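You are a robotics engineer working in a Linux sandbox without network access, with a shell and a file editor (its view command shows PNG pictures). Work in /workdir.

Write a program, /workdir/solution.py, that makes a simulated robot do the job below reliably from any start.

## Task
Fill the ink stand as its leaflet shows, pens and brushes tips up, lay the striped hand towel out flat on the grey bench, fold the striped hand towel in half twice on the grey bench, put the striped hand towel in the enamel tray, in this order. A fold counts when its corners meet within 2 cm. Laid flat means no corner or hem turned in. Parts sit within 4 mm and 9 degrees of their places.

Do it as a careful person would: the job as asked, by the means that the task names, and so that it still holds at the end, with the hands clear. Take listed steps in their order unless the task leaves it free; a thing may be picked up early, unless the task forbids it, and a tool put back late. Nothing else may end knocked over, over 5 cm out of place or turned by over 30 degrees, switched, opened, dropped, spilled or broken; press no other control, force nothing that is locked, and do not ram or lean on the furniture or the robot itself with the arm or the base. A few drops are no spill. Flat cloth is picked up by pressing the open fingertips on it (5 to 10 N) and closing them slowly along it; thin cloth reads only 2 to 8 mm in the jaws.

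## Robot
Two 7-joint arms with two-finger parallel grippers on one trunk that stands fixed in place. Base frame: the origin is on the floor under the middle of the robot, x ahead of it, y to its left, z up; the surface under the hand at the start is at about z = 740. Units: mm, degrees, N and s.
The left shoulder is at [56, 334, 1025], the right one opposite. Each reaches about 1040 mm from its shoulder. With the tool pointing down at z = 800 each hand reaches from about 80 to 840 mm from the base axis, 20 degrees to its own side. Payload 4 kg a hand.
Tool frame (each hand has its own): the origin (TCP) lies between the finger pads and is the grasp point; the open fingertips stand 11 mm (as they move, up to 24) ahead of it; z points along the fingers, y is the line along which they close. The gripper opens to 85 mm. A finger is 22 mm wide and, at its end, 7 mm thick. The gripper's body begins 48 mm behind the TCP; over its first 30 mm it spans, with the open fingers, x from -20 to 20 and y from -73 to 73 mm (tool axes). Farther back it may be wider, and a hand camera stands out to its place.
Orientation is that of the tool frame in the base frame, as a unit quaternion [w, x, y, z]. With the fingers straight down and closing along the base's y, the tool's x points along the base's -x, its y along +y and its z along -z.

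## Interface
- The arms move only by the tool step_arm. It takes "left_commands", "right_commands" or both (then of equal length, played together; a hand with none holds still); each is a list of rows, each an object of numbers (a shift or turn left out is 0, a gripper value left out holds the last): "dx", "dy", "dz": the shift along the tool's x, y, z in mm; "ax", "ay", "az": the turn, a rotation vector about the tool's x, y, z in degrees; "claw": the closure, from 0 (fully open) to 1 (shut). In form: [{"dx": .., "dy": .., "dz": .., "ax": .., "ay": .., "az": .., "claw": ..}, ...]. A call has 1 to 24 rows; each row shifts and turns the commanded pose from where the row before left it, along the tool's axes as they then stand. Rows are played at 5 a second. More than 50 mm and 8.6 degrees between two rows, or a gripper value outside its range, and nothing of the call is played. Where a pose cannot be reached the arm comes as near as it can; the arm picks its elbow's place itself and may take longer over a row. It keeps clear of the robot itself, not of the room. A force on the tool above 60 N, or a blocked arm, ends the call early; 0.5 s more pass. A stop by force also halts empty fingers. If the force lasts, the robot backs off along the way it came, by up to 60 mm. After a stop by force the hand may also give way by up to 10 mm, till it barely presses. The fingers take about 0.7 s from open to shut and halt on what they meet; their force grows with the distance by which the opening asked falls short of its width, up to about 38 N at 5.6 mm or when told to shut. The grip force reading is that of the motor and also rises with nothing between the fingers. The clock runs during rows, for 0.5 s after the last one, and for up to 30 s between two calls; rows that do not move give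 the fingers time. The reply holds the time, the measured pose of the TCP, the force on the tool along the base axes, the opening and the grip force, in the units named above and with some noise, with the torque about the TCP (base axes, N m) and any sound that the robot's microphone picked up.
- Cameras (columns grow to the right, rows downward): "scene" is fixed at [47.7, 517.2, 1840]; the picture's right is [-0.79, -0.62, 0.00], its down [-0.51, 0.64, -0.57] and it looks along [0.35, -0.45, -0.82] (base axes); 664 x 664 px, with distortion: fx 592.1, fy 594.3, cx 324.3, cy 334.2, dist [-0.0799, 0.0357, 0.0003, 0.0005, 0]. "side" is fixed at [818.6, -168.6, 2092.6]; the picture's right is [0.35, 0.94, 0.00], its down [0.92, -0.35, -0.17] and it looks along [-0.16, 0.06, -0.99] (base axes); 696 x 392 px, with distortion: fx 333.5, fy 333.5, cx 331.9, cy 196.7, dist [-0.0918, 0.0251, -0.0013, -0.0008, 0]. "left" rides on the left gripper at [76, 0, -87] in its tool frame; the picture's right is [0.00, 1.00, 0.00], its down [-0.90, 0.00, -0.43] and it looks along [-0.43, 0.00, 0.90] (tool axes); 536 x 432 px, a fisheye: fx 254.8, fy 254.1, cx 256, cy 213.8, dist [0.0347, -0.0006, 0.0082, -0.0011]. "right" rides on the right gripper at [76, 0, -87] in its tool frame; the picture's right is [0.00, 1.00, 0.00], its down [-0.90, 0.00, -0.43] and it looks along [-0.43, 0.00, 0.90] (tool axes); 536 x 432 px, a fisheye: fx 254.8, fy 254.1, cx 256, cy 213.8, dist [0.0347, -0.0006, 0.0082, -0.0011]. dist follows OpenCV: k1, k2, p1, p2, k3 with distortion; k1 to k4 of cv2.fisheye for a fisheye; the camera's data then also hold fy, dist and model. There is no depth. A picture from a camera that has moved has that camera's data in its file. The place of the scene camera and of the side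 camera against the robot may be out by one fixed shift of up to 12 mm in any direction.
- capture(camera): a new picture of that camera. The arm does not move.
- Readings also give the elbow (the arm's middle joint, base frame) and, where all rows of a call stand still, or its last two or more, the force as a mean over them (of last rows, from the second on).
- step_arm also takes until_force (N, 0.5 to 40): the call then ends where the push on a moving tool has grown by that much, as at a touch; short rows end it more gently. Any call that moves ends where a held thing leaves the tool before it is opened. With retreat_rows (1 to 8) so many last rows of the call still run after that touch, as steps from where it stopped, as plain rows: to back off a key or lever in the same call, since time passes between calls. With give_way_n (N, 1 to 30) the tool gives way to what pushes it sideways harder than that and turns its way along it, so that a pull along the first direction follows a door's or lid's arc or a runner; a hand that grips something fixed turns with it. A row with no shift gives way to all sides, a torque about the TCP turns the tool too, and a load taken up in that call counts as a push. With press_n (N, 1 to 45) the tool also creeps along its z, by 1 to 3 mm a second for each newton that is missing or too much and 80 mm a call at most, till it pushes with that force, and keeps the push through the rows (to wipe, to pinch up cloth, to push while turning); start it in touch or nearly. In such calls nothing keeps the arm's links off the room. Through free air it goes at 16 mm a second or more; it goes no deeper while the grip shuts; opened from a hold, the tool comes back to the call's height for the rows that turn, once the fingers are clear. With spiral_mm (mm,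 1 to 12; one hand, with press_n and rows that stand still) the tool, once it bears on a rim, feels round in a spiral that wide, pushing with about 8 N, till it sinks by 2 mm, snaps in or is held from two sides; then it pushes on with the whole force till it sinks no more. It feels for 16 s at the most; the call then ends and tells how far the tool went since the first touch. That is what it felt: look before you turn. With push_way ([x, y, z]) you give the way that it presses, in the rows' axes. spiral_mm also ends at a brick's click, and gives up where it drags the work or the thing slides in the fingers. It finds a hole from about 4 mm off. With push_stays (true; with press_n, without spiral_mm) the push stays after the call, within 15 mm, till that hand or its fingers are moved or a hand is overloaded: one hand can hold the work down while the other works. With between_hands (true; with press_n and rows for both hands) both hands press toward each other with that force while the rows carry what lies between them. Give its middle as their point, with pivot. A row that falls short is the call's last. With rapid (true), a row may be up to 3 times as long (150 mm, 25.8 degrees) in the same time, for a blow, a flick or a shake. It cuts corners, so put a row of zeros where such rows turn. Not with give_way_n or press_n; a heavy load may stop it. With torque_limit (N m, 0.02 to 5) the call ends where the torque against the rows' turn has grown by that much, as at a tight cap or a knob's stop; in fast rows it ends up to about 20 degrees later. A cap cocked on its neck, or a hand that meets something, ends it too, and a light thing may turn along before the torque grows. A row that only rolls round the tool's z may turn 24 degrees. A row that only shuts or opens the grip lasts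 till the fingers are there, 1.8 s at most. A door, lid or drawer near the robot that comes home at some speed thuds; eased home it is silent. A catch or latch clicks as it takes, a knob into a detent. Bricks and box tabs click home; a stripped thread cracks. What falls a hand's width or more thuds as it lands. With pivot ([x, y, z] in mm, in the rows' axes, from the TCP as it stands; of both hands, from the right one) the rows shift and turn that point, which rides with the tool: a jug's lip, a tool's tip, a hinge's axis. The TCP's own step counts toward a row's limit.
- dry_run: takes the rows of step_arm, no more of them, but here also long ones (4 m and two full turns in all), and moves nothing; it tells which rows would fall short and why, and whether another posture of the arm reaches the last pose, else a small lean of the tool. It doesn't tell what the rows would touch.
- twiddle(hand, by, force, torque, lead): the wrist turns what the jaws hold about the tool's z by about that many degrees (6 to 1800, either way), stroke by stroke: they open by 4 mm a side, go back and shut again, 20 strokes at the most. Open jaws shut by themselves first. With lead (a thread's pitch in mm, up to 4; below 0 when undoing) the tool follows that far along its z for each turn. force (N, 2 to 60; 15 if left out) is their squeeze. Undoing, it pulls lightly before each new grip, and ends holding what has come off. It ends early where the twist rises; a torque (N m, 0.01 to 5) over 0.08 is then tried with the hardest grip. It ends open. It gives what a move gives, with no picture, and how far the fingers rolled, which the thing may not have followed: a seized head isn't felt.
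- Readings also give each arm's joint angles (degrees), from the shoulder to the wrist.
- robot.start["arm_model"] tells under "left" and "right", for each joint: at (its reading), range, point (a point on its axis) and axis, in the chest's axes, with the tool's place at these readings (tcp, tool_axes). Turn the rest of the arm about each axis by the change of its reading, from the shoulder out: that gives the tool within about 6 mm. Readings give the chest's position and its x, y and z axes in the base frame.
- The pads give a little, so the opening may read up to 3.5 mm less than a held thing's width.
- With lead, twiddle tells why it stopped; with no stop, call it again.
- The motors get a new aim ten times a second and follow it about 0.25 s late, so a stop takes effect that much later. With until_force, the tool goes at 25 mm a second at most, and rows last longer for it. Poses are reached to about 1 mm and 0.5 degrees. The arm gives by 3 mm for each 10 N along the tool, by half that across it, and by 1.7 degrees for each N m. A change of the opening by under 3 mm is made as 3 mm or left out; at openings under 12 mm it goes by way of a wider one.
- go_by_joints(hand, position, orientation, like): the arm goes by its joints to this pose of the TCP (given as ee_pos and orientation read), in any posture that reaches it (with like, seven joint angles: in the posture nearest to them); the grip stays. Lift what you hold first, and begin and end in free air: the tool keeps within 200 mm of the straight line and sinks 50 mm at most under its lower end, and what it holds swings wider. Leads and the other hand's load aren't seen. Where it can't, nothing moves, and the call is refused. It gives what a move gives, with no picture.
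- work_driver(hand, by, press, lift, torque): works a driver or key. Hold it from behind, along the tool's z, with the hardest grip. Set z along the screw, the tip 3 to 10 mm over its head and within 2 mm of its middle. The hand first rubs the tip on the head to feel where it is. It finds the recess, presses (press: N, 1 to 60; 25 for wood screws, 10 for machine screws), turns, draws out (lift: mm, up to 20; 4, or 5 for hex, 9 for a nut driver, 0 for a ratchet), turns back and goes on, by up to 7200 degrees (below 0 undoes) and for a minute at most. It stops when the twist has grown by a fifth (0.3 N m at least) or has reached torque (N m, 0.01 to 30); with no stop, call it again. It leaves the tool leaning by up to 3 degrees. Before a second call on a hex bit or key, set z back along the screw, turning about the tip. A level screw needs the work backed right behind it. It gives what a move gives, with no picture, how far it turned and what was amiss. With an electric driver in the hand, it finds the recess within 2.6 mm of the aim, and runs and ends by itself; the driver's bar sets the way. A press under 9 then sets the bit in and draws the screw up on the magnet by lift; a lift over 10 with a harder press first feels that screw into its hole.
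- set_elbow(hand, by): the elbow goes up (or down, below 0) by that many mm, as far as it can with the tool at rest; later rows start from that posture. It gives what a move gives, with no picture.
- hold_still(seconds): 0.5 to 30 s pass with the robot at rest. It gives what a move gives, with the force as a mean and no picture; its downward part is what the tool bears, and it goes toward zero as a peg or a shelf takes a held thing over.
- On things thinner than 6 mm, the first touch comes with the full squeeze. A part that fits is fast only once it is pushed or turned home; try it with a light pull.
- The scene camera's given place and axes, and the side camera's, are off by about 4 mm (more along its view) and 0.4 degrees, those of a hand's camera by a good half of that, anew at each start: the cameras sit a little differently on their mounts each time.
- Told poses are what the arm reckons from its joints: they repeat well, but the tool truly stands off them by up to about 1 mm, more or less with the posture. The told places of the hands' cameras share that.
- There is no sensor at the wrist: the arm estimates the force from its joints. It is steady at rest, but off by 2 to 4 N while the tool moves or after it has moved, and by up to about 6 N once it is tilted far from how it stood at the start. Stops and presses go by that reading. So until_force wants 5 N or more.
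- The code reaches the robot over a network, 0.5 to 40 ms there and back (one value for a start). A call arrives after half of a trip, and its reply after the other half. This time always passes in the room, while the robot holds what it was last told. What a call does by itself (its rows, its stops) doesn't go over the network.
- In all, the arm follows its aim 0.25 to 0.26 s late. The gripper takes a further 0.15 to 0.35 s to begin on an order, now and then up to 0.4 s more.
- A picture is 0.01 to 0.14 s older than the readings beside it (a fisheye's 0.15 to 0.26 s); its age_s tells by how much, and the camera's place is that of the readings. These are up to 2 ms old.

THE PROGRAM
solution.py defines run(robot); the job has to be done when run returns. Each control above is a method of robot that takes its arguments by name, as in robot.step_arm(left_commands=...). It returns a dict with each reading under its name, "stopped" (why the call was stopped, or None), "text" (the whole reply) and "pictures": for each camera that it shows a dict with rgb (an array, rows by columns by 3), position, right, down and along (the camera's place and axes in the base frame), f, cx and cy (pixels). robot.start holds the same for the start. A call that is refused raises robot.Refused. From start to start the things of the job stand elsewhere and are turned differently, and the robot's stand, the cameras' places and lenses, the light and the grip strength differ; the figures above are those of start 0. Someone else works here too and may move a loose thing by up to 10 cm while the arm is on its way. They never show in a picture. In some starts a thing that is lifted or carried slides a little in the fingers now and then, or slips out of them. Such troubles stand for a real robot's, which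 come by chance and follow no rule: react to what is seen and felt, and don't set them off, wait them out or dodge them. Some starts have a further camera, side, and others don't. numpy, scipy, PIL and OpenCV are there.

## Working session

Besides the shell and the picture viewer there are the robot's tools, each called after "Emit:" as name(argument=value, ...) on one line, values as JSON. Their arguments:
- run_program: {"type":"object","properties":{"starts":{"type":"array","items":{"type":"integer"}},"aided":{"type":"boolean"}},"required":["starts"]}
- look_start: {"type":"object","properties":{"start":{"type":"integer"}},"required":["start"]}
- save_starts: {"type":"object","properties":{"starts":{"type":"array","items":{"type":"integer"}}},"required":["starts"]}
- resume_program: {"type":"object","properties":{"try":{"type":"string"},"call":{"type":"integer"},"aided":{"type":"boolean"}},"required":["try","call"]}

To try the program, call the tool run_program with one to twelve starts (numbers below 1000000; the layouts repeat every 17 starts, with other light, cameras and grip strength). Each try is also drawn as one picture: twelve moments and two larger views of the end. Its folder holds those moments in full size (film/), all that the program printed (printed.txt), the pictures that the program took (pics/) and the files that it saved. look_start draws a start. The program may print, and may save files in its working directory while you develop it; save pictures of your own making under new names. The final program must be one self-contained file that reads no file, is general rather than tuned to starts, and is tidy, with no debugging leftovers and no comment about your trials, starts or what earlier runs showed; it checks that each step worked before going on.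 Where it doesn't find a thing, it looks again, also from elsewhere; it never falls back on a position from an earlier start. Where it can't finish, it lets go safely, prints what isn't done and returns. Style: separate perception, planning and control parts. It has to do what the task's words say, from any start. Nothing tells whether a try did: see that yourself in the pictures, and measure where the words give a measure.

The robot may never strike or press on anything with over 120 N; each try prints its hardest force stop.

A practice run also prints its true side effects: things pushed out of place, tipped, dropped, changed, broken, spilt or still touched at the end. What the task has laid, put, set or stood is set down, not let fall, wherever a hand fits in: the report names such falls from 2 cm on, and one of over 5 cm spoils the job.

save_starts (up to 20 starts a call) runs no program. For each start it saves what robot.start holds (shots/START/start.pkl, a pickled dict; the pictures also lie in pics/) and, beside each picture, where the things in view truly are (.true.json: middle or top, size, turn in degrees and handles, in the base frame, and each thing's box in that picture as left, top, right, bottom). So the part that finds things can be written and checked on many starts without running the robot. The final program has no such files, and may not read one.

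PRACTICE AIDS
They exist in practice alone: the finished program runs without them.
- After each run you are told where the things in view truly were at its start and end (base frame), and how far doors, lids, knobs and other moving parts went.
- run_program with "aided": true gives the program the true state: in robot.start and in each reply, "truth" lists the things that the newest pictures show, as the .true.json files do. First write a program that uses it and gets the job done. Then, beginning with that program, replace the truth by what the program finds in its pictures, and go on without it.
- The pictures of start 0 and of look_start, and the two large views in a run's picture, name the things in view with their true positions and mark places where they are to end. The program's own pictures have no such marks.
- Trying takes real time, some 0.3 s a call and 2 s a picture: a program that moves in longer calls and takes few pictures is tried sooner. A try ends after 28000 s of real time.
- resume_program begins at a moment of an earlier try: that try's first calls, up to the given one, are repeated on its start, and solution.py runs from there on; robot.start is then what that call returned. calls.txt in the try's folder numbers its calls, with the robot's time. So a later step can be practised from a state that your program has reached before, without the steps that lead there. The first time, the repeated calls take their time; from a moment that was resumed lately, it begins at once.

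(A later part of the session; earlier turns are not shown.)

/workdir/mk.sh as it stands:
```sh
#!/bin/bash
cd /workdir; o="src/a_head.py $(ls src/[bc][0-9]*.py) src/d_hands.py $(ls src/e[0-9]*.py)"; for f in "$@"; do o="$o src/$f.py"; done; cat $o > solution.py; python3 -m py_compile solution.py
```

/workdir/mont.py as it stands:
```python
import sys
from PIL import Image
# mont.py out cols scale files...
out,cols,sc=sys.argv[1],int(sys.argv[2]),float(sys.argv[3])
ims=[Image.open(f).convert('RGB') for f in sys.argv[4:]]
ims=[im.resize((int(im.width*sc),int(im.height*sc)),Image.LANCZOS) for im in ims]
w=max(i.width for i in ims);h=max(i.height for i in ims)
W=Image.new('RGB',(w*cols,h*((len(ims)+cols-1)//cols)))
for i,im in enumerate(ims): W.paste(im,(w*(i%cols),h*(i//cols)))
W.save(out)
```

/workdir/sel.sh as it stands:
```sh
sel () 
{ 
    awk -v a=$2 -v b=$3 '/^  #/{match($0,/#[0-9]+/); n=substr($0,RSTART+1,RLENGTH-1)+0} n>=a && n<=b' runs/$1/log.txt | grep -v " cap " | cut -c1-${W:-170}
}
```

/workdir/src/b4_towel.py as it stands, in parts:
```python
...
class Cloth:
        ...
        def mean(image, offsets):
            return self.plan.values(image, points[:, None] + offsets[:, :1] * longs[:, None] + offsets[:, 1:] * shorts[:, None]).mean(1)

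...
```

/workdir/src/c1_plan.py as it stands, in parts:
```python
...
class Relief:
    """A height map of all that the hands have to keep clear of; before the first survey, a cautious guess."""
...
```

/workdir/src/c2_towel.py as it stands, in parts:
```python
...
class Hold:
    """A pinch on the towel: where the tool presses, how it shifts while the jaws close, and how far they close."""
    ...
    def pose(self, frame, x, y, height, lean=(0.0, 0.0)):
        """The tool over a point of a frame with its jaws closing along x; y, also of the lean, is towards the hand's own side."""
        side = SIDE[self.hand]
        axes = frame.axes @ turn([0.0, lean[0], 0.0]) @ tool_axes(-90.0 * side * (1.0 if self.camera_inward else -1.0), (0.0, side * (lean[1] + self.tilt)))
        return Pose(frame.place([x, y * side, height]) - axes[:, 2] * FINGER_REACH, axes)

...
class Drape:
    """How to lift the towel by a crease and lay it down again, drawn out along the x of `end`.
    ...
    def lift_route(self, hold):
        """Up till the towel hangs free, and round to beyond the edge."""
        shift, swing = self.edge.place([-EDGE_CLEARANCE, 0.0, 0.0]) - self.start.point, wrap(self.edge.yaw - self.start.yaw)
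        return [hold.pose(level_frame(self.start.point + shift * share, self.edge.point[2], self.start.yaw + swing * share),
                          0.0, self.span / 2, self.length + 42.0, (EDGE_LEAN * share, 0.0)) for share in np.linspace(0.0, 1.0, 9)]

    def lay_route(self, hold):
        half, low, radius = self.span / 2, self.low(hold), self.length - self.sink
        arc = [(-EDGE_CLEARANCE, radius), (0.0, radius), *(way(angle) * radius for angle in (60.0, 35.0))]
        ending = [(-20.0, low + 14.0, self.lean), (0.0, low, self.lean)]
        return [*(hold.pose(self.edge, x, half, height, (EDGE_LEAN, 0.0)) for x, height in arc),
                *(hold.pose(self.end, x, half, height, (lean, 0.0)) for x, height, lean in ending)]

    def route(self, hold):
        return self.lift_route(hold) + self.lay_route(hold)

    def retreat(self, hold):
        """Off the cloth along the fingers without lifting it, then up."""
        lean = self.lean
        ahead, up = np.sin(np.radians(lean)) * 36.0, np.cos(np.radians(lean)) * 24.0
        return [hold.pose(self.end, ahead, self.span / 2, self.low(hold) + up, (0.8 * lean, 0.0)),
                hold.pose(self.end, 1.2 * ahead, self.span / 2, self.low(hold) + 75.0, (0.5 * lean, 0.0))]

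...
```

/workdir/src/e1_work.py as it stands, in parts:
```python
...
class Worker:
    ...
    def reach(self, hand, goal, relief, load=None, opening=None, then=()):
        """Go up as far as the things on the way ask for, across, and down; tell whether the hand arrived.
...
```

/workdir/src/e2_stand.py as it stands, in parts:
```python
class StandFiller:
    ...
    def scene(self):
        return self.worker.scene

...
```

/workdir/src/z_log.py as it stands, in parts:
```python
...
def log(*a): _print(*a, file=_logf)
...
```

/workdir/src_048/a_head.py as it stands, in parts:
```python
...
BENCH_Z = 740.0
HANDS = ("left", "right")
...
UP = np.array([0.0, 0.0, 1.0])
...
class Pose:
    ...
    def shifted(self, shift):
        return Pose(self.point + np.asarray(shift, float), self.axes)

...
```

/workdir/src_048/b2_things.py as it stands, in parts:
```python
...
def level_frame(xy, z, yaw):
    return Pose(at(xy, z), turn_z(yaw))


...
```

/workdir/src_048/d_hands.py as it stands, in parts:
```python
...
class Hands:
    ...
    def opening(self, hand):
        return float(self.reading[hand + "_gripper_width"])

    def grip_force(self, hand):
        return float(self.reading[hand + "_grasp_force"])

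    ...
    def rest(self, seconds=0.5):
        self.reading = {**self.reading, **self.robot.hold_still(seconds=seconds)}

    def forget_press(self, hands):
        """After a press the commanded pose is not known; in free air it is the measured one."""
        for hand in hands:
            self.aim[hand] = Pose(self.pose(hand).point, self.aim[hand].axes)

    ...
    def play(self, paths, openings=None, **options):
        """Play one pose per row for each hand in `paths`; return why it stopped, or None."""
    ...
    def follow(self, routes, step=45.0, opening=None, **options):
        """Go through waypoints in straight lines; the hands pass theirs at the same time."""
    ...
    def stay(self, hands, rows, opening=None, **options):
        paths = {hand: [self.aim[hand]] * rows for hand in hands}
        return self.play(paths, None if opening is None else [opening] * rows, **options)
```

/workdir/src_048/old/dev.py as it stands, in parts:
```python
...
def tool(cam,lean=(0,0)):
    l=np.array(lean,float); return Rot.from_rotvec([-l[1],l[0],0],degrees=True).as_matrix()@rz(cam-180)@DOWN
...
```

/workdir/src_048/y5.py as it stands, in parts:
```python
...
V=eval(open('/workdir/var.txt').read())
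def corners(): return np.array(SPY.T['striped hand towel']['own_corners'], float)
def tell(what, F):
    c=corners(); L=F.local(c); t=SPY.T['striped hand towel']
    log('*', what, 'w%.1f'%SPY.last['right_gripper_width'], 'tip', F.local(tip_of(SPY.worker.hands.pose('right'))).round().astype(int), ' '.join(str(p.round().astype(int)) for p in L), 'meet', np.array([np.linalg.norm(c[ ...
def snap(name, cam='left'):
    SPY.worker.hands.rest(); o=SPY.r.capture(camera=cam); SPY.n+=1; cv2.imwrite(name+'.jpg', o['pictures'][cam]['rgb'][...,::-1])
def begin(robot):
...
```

```bash
cd /workdir; cat src/y5.py src/x3.py src/x4.py src/x5.py src/x6.py; ls runs | tail -45 | tr '\n' ' '
```

```text
LIMIT=150; INSET=19.; OPEN2=50.
V=eval(open('/workdir/var.txt').read())
def corners(): return np.array(SPY.T['striped hand towel']['own_corners'], float)
def tell(what, F):
    c=corners(); L=F.local(c); t=SPY.T['striped hand towel']
    log('*', what, 'w%.1f'%SPY.last['right_gripper_width'], 'tip', F.local(tip_of(SPY.worker.hands.pose('right'))).round().astype(int), ' '.join(str(p.round().astype(int)) for p in L), 'meet', np.array([np.linalg.norm(c[i]-c[j]) for i,j in ((0,3),(1,2),(0,1),(2,3),(0,2),(1,3))]).astype(int), 'top %d'%(t['top_z']-740), t['lies_open'])
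def snap(name, cam='left'):
    SPY.worker.hands.rest(); o=SPY.r.capture(camera=cam); SPY.n+=1; cv2.imwrite(name+'.jpg', o['pictures'][cam]['rgb'][...,::-1])
def begin(robot):
    global SPY
    SPY=robot=Spy(robot); W=robot.worker=Worker(robot); f='/workdir/v/scene%d.pkl'%START
    import pickle
    if _os.path.exists(f):
        d,W.bench_tone=pickle.load(open(f,'rb'))
        def back(v):
            if isinstance(v,tuple) and v and v[0]=='Pose': return Pose(*v[1:])
            if isinstance(v,tuple) and v and v[0]=='Plan': p=Plan.__new__(Plan); p.__dict__=v[1]; return p
            return v
        W.scene=Scene(**{k:back(v) for k,v in d.items()})
    else:
        W.survey(); d={k:(('Pose',v.point,v.axes) if isinstance(v,Pose) else ('Plan',v.__dict__) if isinstance(v,Plan) else v) for k,v in W.scene.__dict__.items() if k not in ('spots','seated')}
        pickle.dump((d,W.bench_tone),open(f,'wb'))
    W.scene.seated=set(PARTS); work=TowelWork.__new__(TowelWork); work.worker,work.hands,work.holds=W,W.hands,{}; work.settle(); return W, work
def run(robot):
    try: experiment(robot)
    except Exception:
        import traceback; log('* CRASH', traceback.format_exc())
def experiment(robot):
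    v0=V[0]; open('/workdir/var.txt','w').write(repr(V[1:] or V))
    W,work=begin(robot); H=W.hands; scene=W.scene; log('*',v0); front=scene.front; F=Folder(work); R=lambda:Relief(scene)
    G=level_frame((front,0),BENCH_Z,0.); tell('start',G); c=corners()
    P=F.outline(c.mean(0)+[60,-89,0]); tray=scene.tray
    v={**dict(inset=12,tilt=0.,op=80.,to=12.,lean=55.,depth=20.,rop=40.,grip=0.,laylean=40.,mid=68.,sink=25.,low=0),**v0}
    E=level_frame(P.frame.place([P.depth/2-v['mid'],-P.breadth/2,0]),BENCH_Z,P.frame.yaw)
    S=level_frame(E.point,BENCH_Z,E.yaw-90.)
    pin=tip_pose(E.place([0,v['inset'],10.]),E.yaw+90.)
    Rh=Hold('right',None,v['rop'],np.zeros(2)); th=np.radians(v['lean'])
    def lower(x,z,op): return Rh.pose(S,x,0.,z+7*np.sin(th),(v['lean'],0.)).shifted(S.axes@[-np.cos(th),0,np.sin(th)]*op/2)
    above,start,under=lower(35,35,v['rop']),lower(14,1.5,v['rop']),lower(-v['depth'],1.5,v['rop'])
    T=level_frame(tray.point,TRAY_FLOOR,wrap(tray.yaw,180.))
    plan=Drape(level_frame(S.place([-v['depth'],0,0]),BENCH_Z,S.yaw),level_frame(T.place([88.-v['depth']-4,0,0]),TRAY_FLOOR,T.yaw),0.,177.-v['depth'],v['laylean'],level_frame(T.place([-120,0,0]),TRAY_TOP,T.yaw),v['sink'])
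    W.reach('right',pin.shifted(UP*40),R(),opening=v['op'],then=[pin])
    H.move('right',pin.shifted(-UP*8),until_force=10.); H.stay(['right'],5,press_n=9.)
    H.play({'right':[H.aim['right']]*10},np.linspace(v['op'],v['to'],11)[1:],press_n=9.); tell('arched',G)
    H.stay(['right'],1,opening=v['to']+10); H.move('right',H.aim['right'].shifted(UP*60)); H.forget_press(['right']); tell('free',G)
    W.reach('right',above,R(),opening=v['rop'],then=[start,under,*plan.route(Rh)[1:]])
    H.move('right',start,until_force=8.); snap('a1','right')
    H.move('right',under,step=6.); tell('under',G); snap('a2','right')
    ops=[32.,24.,16.,v['grip'],v['grip']]
    H.play({'right':[lower(-v['depth'],1.5+z,max(o,5.)) for z,o in zip((1,2,3,4,4),ops)]},ops); tell('held',G); snap('a3','right')
    work.holds={'right':Rh}
    if not v['low']:
        H.move('right',Rh.pose(plan.start,-20,0,70,(45,0)),Rh.pose(plan.start,-70,0,205,(32,0)),step=15.); tell('up',G); snap('a4','scene')
        H.move('right',*plan.lift_route(Rh)[-1:],step=20.); tell('over',T)
        H.move('right',*plan.lay_route(Rh),step=20.); tell('laid',T)
    H.stay(['right'],2,opening=plan.OPENING); H.move('right',*plan.retreat(Rh),step=15.); work.holds={}; tell('free',T)
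    cloth=Cloth(F.look_down(tray.point),scene,tray.point[:2],TRAY_FLOOR+8.,tray=True); towel_note('fold seen',cloth,'in tray',lies_in_tray(cloth,tray))
def experiment(robot):
    W,work=begin(robot); H=W.hands; scene=W.scene; front=scene.front; F=Folder(work); R=lambda:Relief(scene)
    G=level_frame((front,0),BENCH_Z,0.); tell('start',G); c=corners()
    P=F.outline(c.mean(0)+[60,-89,0]); tray=scene.tray
    for n,v0 in enumerate(V):
        v={**dict(inset=45,tilt=25.,op=80.,to=[55.],lean=55.,depth=20.,rop=36.,mid=64.,press=9.),**v0}; log('*',v0)
        E=level_frame(P.frame.place([P.depth/2-v['mid'],-P.breadth/2,0]),BENCH_Z,P.frame.yaw)
        S=level_frame(E.point,BENCH_Z,E.yaw-90.)
        L=Hold('left',None,v['op'],np.zeros(2),True,None,v['tilt']); L.tool=L.pose(E,0.,v['inset'],10.+0.19*v['tilt'])
        Rh=Hold('right',None,v['rop'],np.zeros(2)); th=np.radians(v['lean'])
        def lower(x,z,op): return Rh.pose(S,x,0.,z+7*np.sin(th),(v['lean'],0.)).shifted(S.axes@[-np.cos(th),0,np.sin(th)]*op/2)
        under=lower(-v['depth'],1.5,v['rop'])
        log('* apart',np.linalg.norm(L.tool.place(hand_points(v['to'][-1]))[:,None]-under.place(hand_points(v['rop'])),axis=-1).min())
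        if n==0:
            W.reach('right',lower(30,12,85).shifted([-60,0,0]),R(),opening=85.)
            W.reach('left',L.tool.shifted(UP*40),R(),opening=v['op'])
        else: H.move('left',L.tool.shifted(UP*15),opening=v['op'])
        pw=(L.tool.axes.T@-UP).tolist()
        H.move('left',L.tool.shifted(-UP*8),until_force=10.); H.stay(['left'],5,press_n=v['press'],push_way=pw); last=v['op']
        for to in v['to']:
            k=int((last-to)/6)+1; H.play({'left':[H.aim['left']]*k},np.linspace(last,to,k+1)[1:],press_n=v['press'],push_way=pw); last=to; tell('arched %.1f'%H.opening('left'),G); snap('a%d_%d'%(n,100-to),'right')
        if v.get('free'):
            H.stay(['left'],1,opening=to+8); H.move('left',H.aim['left'].shifted(UP*50)); H.forget_press(['left']); tell('free',G); snap('a%d_free'%n,'right'); break
        H.play({'left':[H.aim['left']]*7},np.linspace(last,v['op'],8)[1:],press_n=7.,push_way=pw); H.move('left',H.aim['left'].shifted(UP*25)); H.forget_press(['left']); tell('unarched',G)
def experiment(robot):
    v0=V[0]; open('/workdir/var.txt','w').write(repr(V[1:] or V))
    W,work=begin(robot); H=W.hands; scene=W.scene; log('*',v0); front=scene.front; F=Folder(work); R=lambda:Relief(scene)
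    G=level_frame((front,0),BENCH_Z,0.); tell('start',G); c=corners()
    P=F.outline(c.mean(0)+[60,-89,0]); tray=scene.tray
    v={**dict(inset=16,op=66.,to=8.5,l1=-20.,mid=66.,top=62.,over=14.,lat=-25.),**v0}
    S=level_frame(P.frame.place([P.depth/2-v['mid'],-P.breadth/2+v['inset'],0]),BENCH_Z,P.frame.yaw-90.)
    def T(fr,x,z,lean): 
        ax=fr.axes@turn([0,lean,0])@tool_axes(180.); return Pose(fr.place([x,0,z])-ax[:,2]*24,ax)
    D=level_frame(tray.point,TRAY_FLOOR,wrap(tray.yaw,180.)-90.); D=D.shifted(D.axes[:,1]*v['lat']); top=v['top']; l1=v['l1']; end=92.-v['inset']
    pin=T(S,0,12.,0.); lift=[T(S,0,top-10,l1*.8)]
    over=[T(D,-125,top-4,l1),T(D,-70,top-4,l1)]; lay=[T(D,30,top-14,l1*.7),T(D,end+v['over'],36,l1*.3)]; down=[T(D,end,30,0.),T(D,end,12,0.)]
    W.reach('right',pin.shifted(UP*40),R(),opening=v['op'],then=[pin,*lift,*over,*lay])
    H.move('right',pin.shifted(-UP*8),until_force=10.); H.stay(['right'],5,press_n=9.)
    ops=np.r_[np.linspace(v['op'],19.,8)[1:],v['to']]
    H.play({'right':[H.aim['right']]*len(ops)},ops,press_n=9.); tell('pinched g%.0f'%SPY.last['right_grasp_force'],G)
    H.move('right',H.aim['right'].shifted(UP*12)); H.forget_press(['right'])
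    H.move('right',*lift,*over,step=15.); tell('over',D); snap('a1','right')
    H.move('right',*lay,step=15.); tell('in',D); snap('a2','right')
    H.move('right',*down,step=10.); tell('down',D); snap('a3','right')
    H.move('right',T(D,end,2,0.),until_force=7.); H.stay(['right'],3,press_n=7.)
    H.play({'right':[H.aim['right']]*8},np.linspace(19.,v['op']+6,8),press_n=7.); H.move('right',H.aim['right'].shifted(UP*50)); H.forget_press(['right']); tell('free',D)
    cloth=Cloth(F.look_down(tray.point),scene,tray.point[:2],TRAY_FLOOR+8.,tray=True); towel_note('fold seen',cloth,'in tray',lies_in_tray(cloth,tray))
def run(robot):
    global SPY
    import time
    SPY=robot=Spy(robot); W=robot.worker=Worker(robot); H=W.hands; arm=H.arms['right']; R=Relief(None)
    log('* wall',time.time()%10000)
    W.reach('left',W.PARKED['left'],R); W.reach('right',W.PARKED['right'],R)
    def go(j,like=True):
        pose=arm.links(j)[0]; x,y,z,w=Rotation.from_matrix(pose.axes).as_quat().tolist(); j0=H.joints('right')
        mid=[arm.links(j0+(j-j0)*s)[0].point for s in np.linspace(0,1,11)]
        try:
            r=robot.r.go_by_joints(hand='right',position=pose.point.tolist(),orientation=[w,x,y,z],**({'like':list(map(float,j))} if like else {})); H.reading={**H.reading,**r}; H.aim['right']=H.pose('right'); res='ok %s'%H.joints('right')
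        except robot.Refused as e: res='REFUSED'
        log('*',j0,'->',j,'z',int(mid[0][2]),int(min(m[2] for m in mid)),int(mid[-1][2]),res); return res!='REFUSED'
    z=1040
    A=Pose(np.array([400.,-123,z]),tool_axes(-90,(0,-50))); B=Pose(np.array([470.,-132,z]),tool_axes(0))
    sw=[20,5,35,-12,20,5][START%6]
    a=arm.posture(A,sw,-1.); b=arm.posture(B,20.,1.)
    if START%2: H.stay(['right'],3,opening=12.7)
    j=H.joints('right')
    for s in (.25,.5,.75,1): go(j+(a-j)*s)
    j=H.joints('right')
    if not go((j+b)/2): go((j+b)/2,False); 
    j=H.joints('right')
    for s in (.2,.4,.6,.8,1): go(j+(b-j)*s)
    log('* wall',time.time()%10000)
028_start32 029_start32 030_start32 031_start32 032_start32 033_start46 034_start46 035_start32 036_start32 037_start32 038_start32 039_start32 040_start32 041_start32 042_start32 043_start32 044_start32 045_start32 046_start17 046_start19 046_start20 046_start21 046_start24 046_start25 046_start26 046_start27 046_start28 046_start29 046_start30 046_start33 047_start0 047_start1 048_start2 049_start51 049_start53 049_start54 049_start55 049_start56 049_start57 049_start59 049_start60 049_start61 049_start64 049_start65 049_start80 
```

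```bash
cd /workdir && . ./sel.sh; sel 049_start59 363 392 | cut -c1-150; echo; grep -a "took {'left': ([0-9.]*, None), 'right'" runs/046_*/log.txt runs/03[5-9]*/log.txt | cut -c1-140 | head -20; grep -a '^\*' runs/036_start32/log.txt | cut -c1-200 | tail -30
```

```text
  #363 t630 R 6 [ 476.9 -105.7  843.7] w50.0 g0 F [-1.   0.4  0.9]  
* strain left 3.75 -3.30 [ 57.64  37.19  -6.7   93.07  13.97  47.54 -71.86]
  #364 t634 go_by_joints left [  4.4  22.7 -16.7  92.4   9.   64.2 -14.8] [  4.3  22.6 -16.7  92.3   8.9  64.2 -14.7] None
  #365 t638 go_by_joints left [ 57.6  37.2  -6.7  93.1  14.   47.5 -71.9] [ 58.4  37.1  -5.7  93.2  13.5  47.3 -71.7] None
  #366 t639 L 1 [ 328.2 -105.   845. ] w50.4 g0 F [-1.  -0.3 -0.3]  
  #367 t643 L 2 [ 327.8 -105.2  769.8] w50.4 g0 F [-0.5 -0.5 -1.2] {'until_force': 10.0} 
  #367 t643 R 2 [ 476.3 -105.6  768.4] w50.0 g0 F [-0.6  0.8  1.7] {'until_force': 10.0} 
  #368 t644 L 5 [ 329.  -106.6  763.8] w50.7 g1 F [-2.9  0.8  9.1] {'press_n': 9.0} 
  #368 t644 R 5 [ 476.2 -105.4  763.3] w50.4 g1 F [-1.4 -0.1  7.7] {'press_n': 9.0} 
  #369 t648 L 7 [ 330.  -107.1  766.9] w4.0 g5 F [1.1 1.4 9. ] {'press_n': 9.0} 
  #369 t648 R 7 [ 476.9 -104.8  766.8] w5.1 g10 F [-2.7 -0.2 10.5] {'press_n': 9.0} 
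  #370 t649 L 1 [ 328.4 -104.8  772.8] w3.2 g2 F [-0.7 -0.5 -2.2]  
  #370 t649 R 1 [ 476.  -106.2  773.3] w5.1 g10 F [-0.2  0.1 -1.3]  
* #370 t649 took {'left': (3.2, None), 'right': (5.1, None)} l->c3:107 r->c3:183 | open 0.46 top 27 z [4 3 1 6]
  #371 t650 L 1 [ 328.6 -106.1  767.6] w3.2 g2 F [ 0.2 -1.1 -0.6] {'until_force': 7.0} in row 1 (left hand): the force on the tool changed by as much 
  #372 t652 L 3 [ 328.9 -106.2  767.1] w3.2 g1 F [-1.8  0.1  7.9] {'press_n': 7.0} 
  #373 t660 L 6 [ 329.8 -105.3  763.7] w50.0 g0 F [ 0.  -1.1  2. ] {'press_n': 7.0} 
  #374 t661 L 2 [ 329.3 -105.1  811.7] w49.6 g0 F [-0.1 -1.  -2.1]  
  #375 t662 L 2 [ 329.3 -105.3  844.7] w49.6 g0 F [-0.1 -1.7 -2.1]  
  #376 t666 L 2 [ 328.4 -105.7  769.2] w49.6 g0 F [-0.3  0.8 -0.8] {'until_force': 10.0} 
  #377 t667 L 5 [ 329.6 -106.6  764. ] w50.4 g3 F [-1.4  1.4  9. ] {'press_n': 9.0} 
  #378 t670 L 7 [ 330.8 -108.3  767.6] w3.6 g24 F [-0.8 -2.6  9.2] {'press_n': 9.0} 
  #379 t671 L 1 [ 329.7 -104.7  773.2] w3.6 g24 F [-0.1 -1.3 -2.6]  
* #379 t671 took {'left': (3.6, None)} l->c3:92 | open 0.44 top 34 z [4 9 1 5]
  #380 t672 L 1 [ 330.  -106.1  768.3] w3.6 g24 F [ 0.  -1.3  0.1] {'until_force': 7.0} in row 1 (left hand): the force on the tool changed by as much
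  #381 t673 L 3 [ 330.  -106.3  767.7] w3.6 g25 F [-2.2 -0.1  7.6] {'press_n': 7.0} 
  #382 t675 L 6 [ 330.2 -106.4  763.9] w50.7 g0 F [-0.9 -0.1  4.4] {'press_n': 7.0} 
  #383 t676 L 2 [ 330.7 -104.8  810.6] w50.4 g0 F [-1.7 -0.7 -1.6]  
  #384 t677 L 3 [ 328.9 -106.   845.5] w50.4 g0 F [-0.1 -0.6 -2.4]  
  #385 t681 L 2 [ 328.4 -105.6  769.7] w50.4 g0 F [-0.4 -0.9 -0.3] {'until_force': 10.0} 
  #386 t683 L 5 [ 329.8 -107.5  763.9] w50.7 g2 F [-2.5  0.8  8.9] {'press_n': 9.0} 
  #387 t686 L 7 [ 330.5 -108.5  767.2] w5.1 g5 F [-1.1  0.8  9.6] {'press_n': 9.0} 
  #388 t687 L 1 [ 329.1 -105.   773. ] w4.8 g3 F [ 0.   1.1 -1.5]  
* #388 t687 took {'left': (4.8, None)} l->c3:93 | open 0.44 top 38 z [4 9 1 5]
  #389 t693 L 24 [266.5 -32.1 916.7] w4.8 g3 F [ 0.   0.  -0.3]  
  #389 t693 R 24 [ 285.4 -174.7  918.6] w5.1 g9 F [-0.6  0.2 -0.6]  
  #390 t694 L 2 [264.5 -32.4 916.2] w4.8 g3 F [0.2 1.  0.1]  
  #390 t694 R 2 [ 264.  -176.4  917.5] w5.1 g9 F [-0.5  0.8 -2. ]  
  #391 t698 L 18 [445.5 -32.5 773.4] w4.8 g3 F [-0.9  0.1 -0.3]  
  #391 t698 R 18 [ 445.7 -177.8  775.9] w5.1 g8 F [-3.2  1.7 -1.2]  
* #391 t698 fold laid 40.0 meet [ 9  2 22 23 24 22] x [47 25 23 45] | open 0.26 top 36 z [ 1  1  2 10]
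  #392 t699 L 2 [445.3 -32.3 774. ] w21.7 g0 F [-0.8  0.2 -0.5]  
  #392 t699 R 2 [ 445.  -177.7  775.7] w22.0 g0 F [-2.5  1.6 -0.9]  

runs/046_start17/log.txt:* #511 t847 took {'left': (2.5, None), 'right': (2.5, None)} l->c1:160 r->c3:157 | open 0.92 top 26 z [2 1 1 1]
runs/046_start17/log.txt:* #526 t886 took {'left': (5.1, None), 'right': (4.8, None)} l->c3:96 r->c3:187 | open 0.45 top 28 z [2 1 2 3]
runs/046_start24/log.txt:* #411 t712 took {'left': (2.4, None), 'right': (2.4, None)} l->c1:158 r->c3:161 | open 0.93 top 27 z [2 3 1 1]
runs/046_start24/log.txt:* #431 t766 took {'left': (5.6, None), 'right': (2.8, None)} l->c3:96 r->c3:181 | open 0.45 top 31 z [2 1 3 8]
runs/046_start24/log.txt:* #441 t785 took {'left': (3.2, None), 'right': (5.6, None)} l->c3:101 r->c3:183 | open 0.45 top 31 z [3 1 3 8]
runs/046_start24/log.txt:* #451 t804 took {'left': (4.8, None), 'right': (5.2, None)} l->c3:91 r->c3:187 | open 0.42 top 30 z [2 1 3 7]
runs/035_start32/log.txt:* #24 t181 took {'left': (2.5, None), 'right': (2.5, None)} l->c1:157 r->c3:159 | open 0.92 top 23 z [1 1 1 1]
runs/035_start32/log.txt:* #40 t227 took {'left': (2.5, None), 'right': (2.8, None)} l->c1:109 r->c3:183 | open 0.46 top 34 z [2 1 1 1]
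* [{}]
* start w85.1 tip [149 -72 313] [24 94  1] [26 87  1] [  22 -170    1] [  25 -161    3] meet [255 257   7   9 264 248] top 7 0.54
* down gather [-0.  0.] w 50.7 50.7 z 740.4 grip 1.1
* close gather [20.9 22. ] w 31.6 31.6 z 743.0 grip 1.5
* close gather [36.9 38. ] w 15.7 15.7 z 743.9 grip 2.6
* close gather [51. 42.] w 5.6 5.3 z 743.7 grip 5.4
* up12 gather [49.  38.9] w 5.3 5.3 z 750.0 grip 3.8
* up gather [90.  78.9] w 5.3 5.3 z 789.7 grip 3.9
* #22 t249 fold hangs meet [17  3  5 18  5 19] x [-45 -47 -48 -56] | open 0.07 top 170 z [43 40 39 56]
* #23 t254 fold laid True 40.0 meet [ 6  4  7 12  7 12] x [27 22 20 32] | open 0.25 top 29 z [1 2 4 5]
* #29 t265 fold seen area 0.26 [381.5 -34. ] 0.0 178.0 136.0 97.2 meet [ 6  4  7 13  8 12] x [28 22 20 33] | open 0.26 top 11 z [1 2 4 5]
* end w85.1 tip [ 20 -36 225] [28 51  1] [22 46  2] [20 50  4] [33 51  5] meet [ 6  4  7 13  8 12] top 11 0.26
```

```bash
cd /workdir && ls runs/049_start53/ | grep -v cap | tr '\n' ' '; ls runs/049_start53/film; python3 mont.py v/a.png 3 0.8 runs/049_start53/i527.jpg runs/049_start53/i563.jpg runs/049_start51/i423.jpg runs/049_start51/i449.jpg runs/049_start59/i397.jpg runs/049_start65/i464.jpg
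```

```text
calls.txt film film.png i330.jpg i347.jpg i361.jpg i374.jpg i387.jpg i397.jpg i410.jpg i424.jpg i439.jpg i458.jpg i472.jpg i474.jpg i484.jpg i497.jpg i510.jpg i527.jpg i563.jpg i569.jpg log.txt pics printed.txt solution.py 00_0s.png
01_42s.png
02_81s.png
03_118s.png
04_168s.png
05_236s.png
06_324s.png
07_454s.png
08_631s.png
09_738s.png
10_867s.png
11_1003s.png
```

View /workdir/v/a.png

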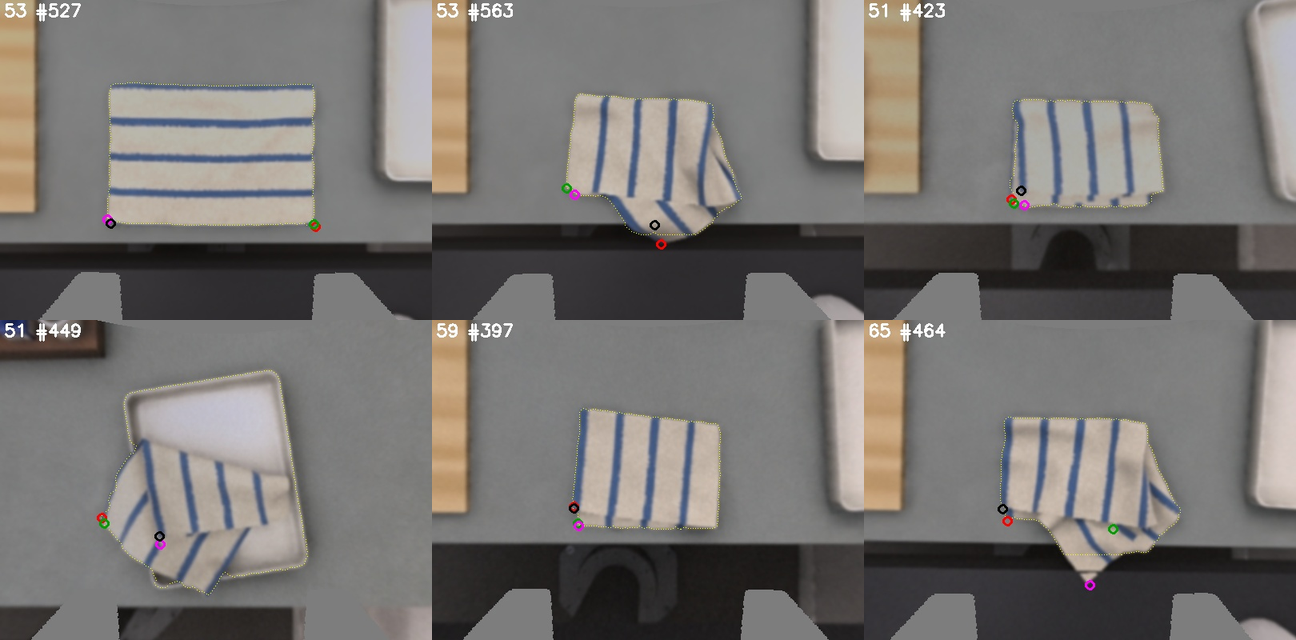

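```bash
cd /workdir; grep -a '#362 cap\|#279 cap' runs/049_start59/log.txt; grep -a '#418 cap' runs/049_start65/log.txt; grep -a '#399 cap' runs/049_start51/log.txt; sed -n '360,366p' runs/049_start59/calls.txt | cut -c1-200; cat src/y4.py src/x1.py; for r in 037 038; do grep -a '^\*' runs/${r}_start32/log.txt | cut -c1-150 | head -14; done; ls -d runs/036* runs/037* runs/038*
```

```text
  #279 cap right inspect<find wall 741
  #362 cap right look_down<look_down wall 1217
  #418 cap right look_down<look_down wall 1223
  #399 cap right look_down<look_down wall 1292
360 626.9 s step_arm
361 627.9 s hold_still
362 627.9 s capture
363 629.9 s step_arm
364 634.4 s go_by_joints
365 638.0 s go_by_joints
366 639.2 s step_arm
LIMIT=430
def run(robot):
    global SPY
    SPY=robot=Spy(robot); W=robot.worker=Worker(robot)
    try:
        work=TowelWork(W); W.scene.seated=set(PARTS); work.settle(); log('* place',work.place.point,work.place.yaw,W.scene.front)
        for _ in range(3):
            flat=Spreader(work).run(); log('* FLAT')
            if Folder(work).run(flat): log('* DONE'); break
            log('* REDO'); work.give_up_holds()
    except Unfinished as e: log('* UNFINISHED',e)
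    except TimeoutError: log('* LIMIT')
    except Exception:
        import traceback; log('* CRASH', traceback.format_exc())

def lens():
    c=corners(); return np.array([np.linalg.norm(c[0]-c[3]),np.linalg.norm(c[1]-c[2])])
def experiment(robot):
    W,work=begin(robot); H=W.hands; scene=W.scene; log('*',V); front=scene.front
    G=level_frame((front,0),BENCH_Z,0.); tell('start',G); c=corners(); a=lens()
    hem=c[:,0].mean(); mid=c[:,1].mean()
    for v in V:
        v={**dict(tl=7,tr=7,near=14,far=22,op=50,press=9.,rows=9,dy=0,end=0,lift=40,parts=1,tray=0),**v}
        span=177-v['near']-v['far']; crease=level_frame((hem+v['near']+span/2,mid+v['dy']),BENCH_Z,90.)
        holds=[Hold(h,None,v['op'],np.zeros(2),h=='left',None,t) for h,t in (('left',v['tl']),('right',v['tr']))]
        for h in holds: h.tool=h.pose(crease,0.,span/2,5+0.1*abs(h.tilt))
        tools={h.hand:h.tool for h in holds}
        plan=Drape(crease,level_frame((front+134,mid),BENCH_Z,0.),span-2,114.,40.,level_frame((front,mid),BENCH_Z,0.),50.,True); globals().update(v.get('g',{}))
        if H.aim['left'].point[2]>900:
            for h in holds[::-1]: W.reach(h.hand,h.tool.shifted(UP*60),Relief(scene),opening=v['op'],then=[h.tool,*plan.route(h)])
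        else: H.follow({h:[t.shifted(UP*25)] for h,t in tools.items()},opening=v['op'])
        H.follow({h:[t] for h,t in tools.items()},until_force=10.); H.stay(tools,5,press_n=v['press'])
        say=lambda w: log('*',w,'gather',a-lens(),'w %.1f %.1f'%(H.opening('left'),H.opening('right')),'z %.1f'%tip_of(H.pose('left'))[2],'grip',SPY.last['left_grasp_force'],SPY.last['right_grasp_force'])
        say('down'); ops=np.r_[np.linspace(v['op'],14.,7)[1:],v['end']]
        for part in np.array_split(ops,v['parts']):
            H.play({h:[H.aim[h]]*len(part) for h in tools},part,press_n=v['press']); say('close')
        H.follow({h:[H.aim[h].shifted(UP*12)] for h in tools}); H.forget_press(tools); say('up12')
        H.follow({h:[H.aim[h].shifted(UP*v['lift'])] for h in tools},step=15.); say('up'); snap('up%d'%SPY.n); g=a-lens()
        if g[1]>g[0]-25:
            work.holds={h.hand:h for h in holds}; F=Folder(work); assert F.drape(plan); note2(); P=F.outline(plan.end.place([-54,0,0])); tell('end',G)
            if v['tray']: log('* TRAY',F.put_in_tray(P))
            return
        H.follow({h:[t] for h,t in tools.items()},until_force=8.,step=15.); H.stay(tools,4,press_n=v['press'])
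        H.play({h:[H.aim[h]]*9 for h in tools},v['op']*np.arange(1,10)/9,press_n=v['press'])
        H.follow({h:[H.aim[h].shifted(UP*35)] for h in tools}); H.forget_press(tools); tell('after',G); say('after')

def note2():
    W=SPY.worker; H=W.hands; c=corners(); tell('released',level_frame((W.scene.front,0),BENCH_Z,0.))
    H.follow({'right':[H.aim['right'].shifted([0,-120,120])],'left':[tip_pose([W.scene.front+150,c[:,1].max()+40,790],75.,(0,45))]},opening=85.); snap('side')
    H.move('left',H.aim['left'].shifted(UP*100))
* [{'near': 10, 'end': 5.0, 'rows': 8, 'tray': 1}]
* start w85.1 tip [ 47 -36 226] [24 94  1] [26 87  1] [  22 -170    1] [  25 -161    3] meet [255 257   7   9 264 248] top 7 0.54
* down gather [-0.  0.] w 50.7 51.2 z 740.5 grip 0.9
* close gather [42.9 38. ] w 8.1 5.9 z 745.0 grip 17.0
* up12 gather [48.  41.9] w 6.4 5.6 z 752.0 grip 6.8
* up gather [95.  91.9] w 5.6 5.6 z 791.3 grip 5.2
* #10 t229 fold hangs meet [62 47 24  9 64 43] x [ 14  -2 -19 -24] | open 0.12 top 168 z [  1   1 -38 -30]
* #10 t229 fold laid False 40.0 meet [62 47 24  9 64 43] x [ 14  -2 -19 -24] | open 0.12 top 168 z [  1   1 -38 -30]
* #14 t236 fold seen area 0.00 None None None None meet [231 228  31  69 259 203] x [-125 -110   41   60] | open 0.39 top -667 z [-685 -688 -729 -738]
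* end w84.8 tip [ 20 -38 225] [-125  -29 -685] [-110  -57 -688] [  41 -223 -729] [  60 -157 -738] meet [231 228  31  69 259 203] top -667 0.39
* CRASH Traceback (most recent call last):
* [{'near': 12, 'end': 3.3, 'tray': 1}]
* start w85.1 tip [ 47 -36 226] [24 94  1] [26 87  1] [  22 -170    1] [  25 -161    3] meet [255 257   7   9 264 248] top 7 0.54
* down gather [-0.  0.] w 50.7 50.7 z 740.4 grip 0.3 1.9
* close gather [46. 43.] w 7.6 4.8 z 745.0 grip 22.1 7.0
* up12 gather [53.  41.9] w 4.8 4.8 z 752.9 grip 14.0 6.6
* up gather [99.  84.8] w 5.3 4.8 z 791.8 grip 6.4 6.6
* #10 t230 fold hangs meet [24  5  5 25  7 26] x [-45 -47 -51 -60] | open 0.08 top 170 z [43 40 38 62]
* #11 t234 fold laid True 40.0 meet [13  5  5 19  7 16] x [27 24 20 39] | open 0.25 top 27 z [1 2 4 5]
* #17 t247 fold seen area 0.26 [381.  -32.9] -0.5 179.2 136.3 95.8 meet [12  5  6 18  7 17] x [27 23 20 38] | open 0.27 top 13 z [1 2 4 5]
* end w85.1 tip [ 20 -37 223] [27 50  1] [23 45  2] [20 49  4] [38 53  5] meet [12  5  6 18  7 17] top 13 0.27
* #28 t265 fold seen area 0.20 [335.  -32.9] 0.0 179.0 105.0 96.1 meet [23  5  5 22  6 22] x [-13 -16 -19 -20] | open 0.23 top 11 z [-30 -29 -30  -8]
* #28 t265 fold plan 0.0 34.0 [ 483.8 -383.2] -88.8 7.4 meet [23  5  5 22  6 22] x [-13 -16 -19 -20] | open 0.23 top 11 z [-30 -29 -30  -8]
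* strain right 3.18 1.21 [ 84.71  30.35  -8.72 133.66  73.21  49.1  -68.49]
* #33 t276 fold held 11.2 meet [27 13  5 19 18 24] x [-21 -23 -26 -30] | open 0.23 top 26 z [-30 -30 -27  -8]
runs/036_start32
runs/037_start32
runs/038_start32
```

```bash
cd /workdir && sed -i 's/work.worker,work.hands,work.holds=W,W.hands,{}/work.worker,work.hands,work.holds,work.misses=W,W.hands,{},0/' src/y5.py && cat > src/x7.py <<'EOF'
def experiment(robot):
    v0=V[0]; open('/workdir/var.txt','w').write(repr(V[1:] or V))
    W,work=begin(robot); H=W.hands; scene=W.scene; log('*',v0); front=scene.front
    G=level_frame((front,0),BENCH_Z,0.); H.rest(); H.stay(['right'],1); c0=corners(); hem=c0[:,0].mean(); mid=c0[:,1].mean()
    v={**dict(tl=7,tr=7,near=13,far=22,op=50,press=9.,dy=0,stages=[[44,38,32],[26,20,14],[3.3]],lift=40,fold=0),**v0}
    span=177-v['near']-v['far']; crease=level_frame((hem+v['near']+span/2,mid+v['dy']),BENCH_Z,90.)
    holds=[Hold(h,None,v['op'],np.zeros(2),h=='left',None,t) for h,t in (('left',v['tl']),('right',v['tr']))]
    for h in holds: h.tool=h.pose(crease,0.,span/2,5+0.1*abs(h.tilt))
    tools={h.hand:h.tool for h in holds}
    plan=Drape(crease,work.edge.shifted([134,0,0]),span-2,114.,40.,work.edge,50.)
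    for h in holds[::-1]: W.reach(h.hand,h.tool.shifted(UP*60),Relief(scene),opening=v['op'],then=[h.tool,*plan.route(h)])
    def say(w):
        c=corners(); d=c-c0
        log('*',w,'dy',d[:,1].round().astype(int),'dx',d[:,0].round().astype(int),'gather 03: %.0f 12: %.0f'%(abs(d[0,1]-d[3,1]),abs(d[1,1]-d[2,1])),'w %.1f %.1f'%(H.opening('left'),H.opening('right')),'g %.0f %.0f'%(H.grip_force('left'),H.grip_force('right')),'z %.1f'%(H.pose('left').point[2]-740),'top',SPY.T['striped hand towel']['top_z']-740,'cz',(c[:,2]-740).astype(int))
    H.follow({h:[t] for h,t in tools.items()},until_force=10.); H.stay(tools,5,press_n=v['press']); say('down')
    for part in v['stages']:
        if part=='up': H.follow({h:[H.aim[h].shifted(UP*5)] for h in tools}); say('up5'); v['press']=0; continue
        H.play({h:[H.aim[h]]*len(part) for h in tools},part,**({'press_n':v['press']} if v['press'] else {})); say('close %s'%part[-1])
    H.follow({h:[H.aim[h].shifted(UP*12)] for h in tools}); H.forget_press(tools); say('up12')
    if v['fold']:
        work.holds={h.hand:h for h in holds}; H.follow({h.hand:plan.lift_route(h) for h in holds},step=20.); say('hangs'); tell('hangs',G)
        H.follow({h.hand:plan.lay_route(h) for h in holds},step=20.); tell('laid',G)
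        H.stay(HANDS,2,opening=plan.OPENING); H.follow({h.hand:plan.retreat(h) for h in holds},step=15.); tell('end',G)
    else:
        H.follow({h:[H.aim[h].shifted(UP*v['lift'])] for h in tools},step=15.); say('up'); snap('up%d'%SPY.n,'scene')
EOF
echo "[{}]" > var.txt; ./mk.sh z_log y5 x7
```

```text
(no output)
```

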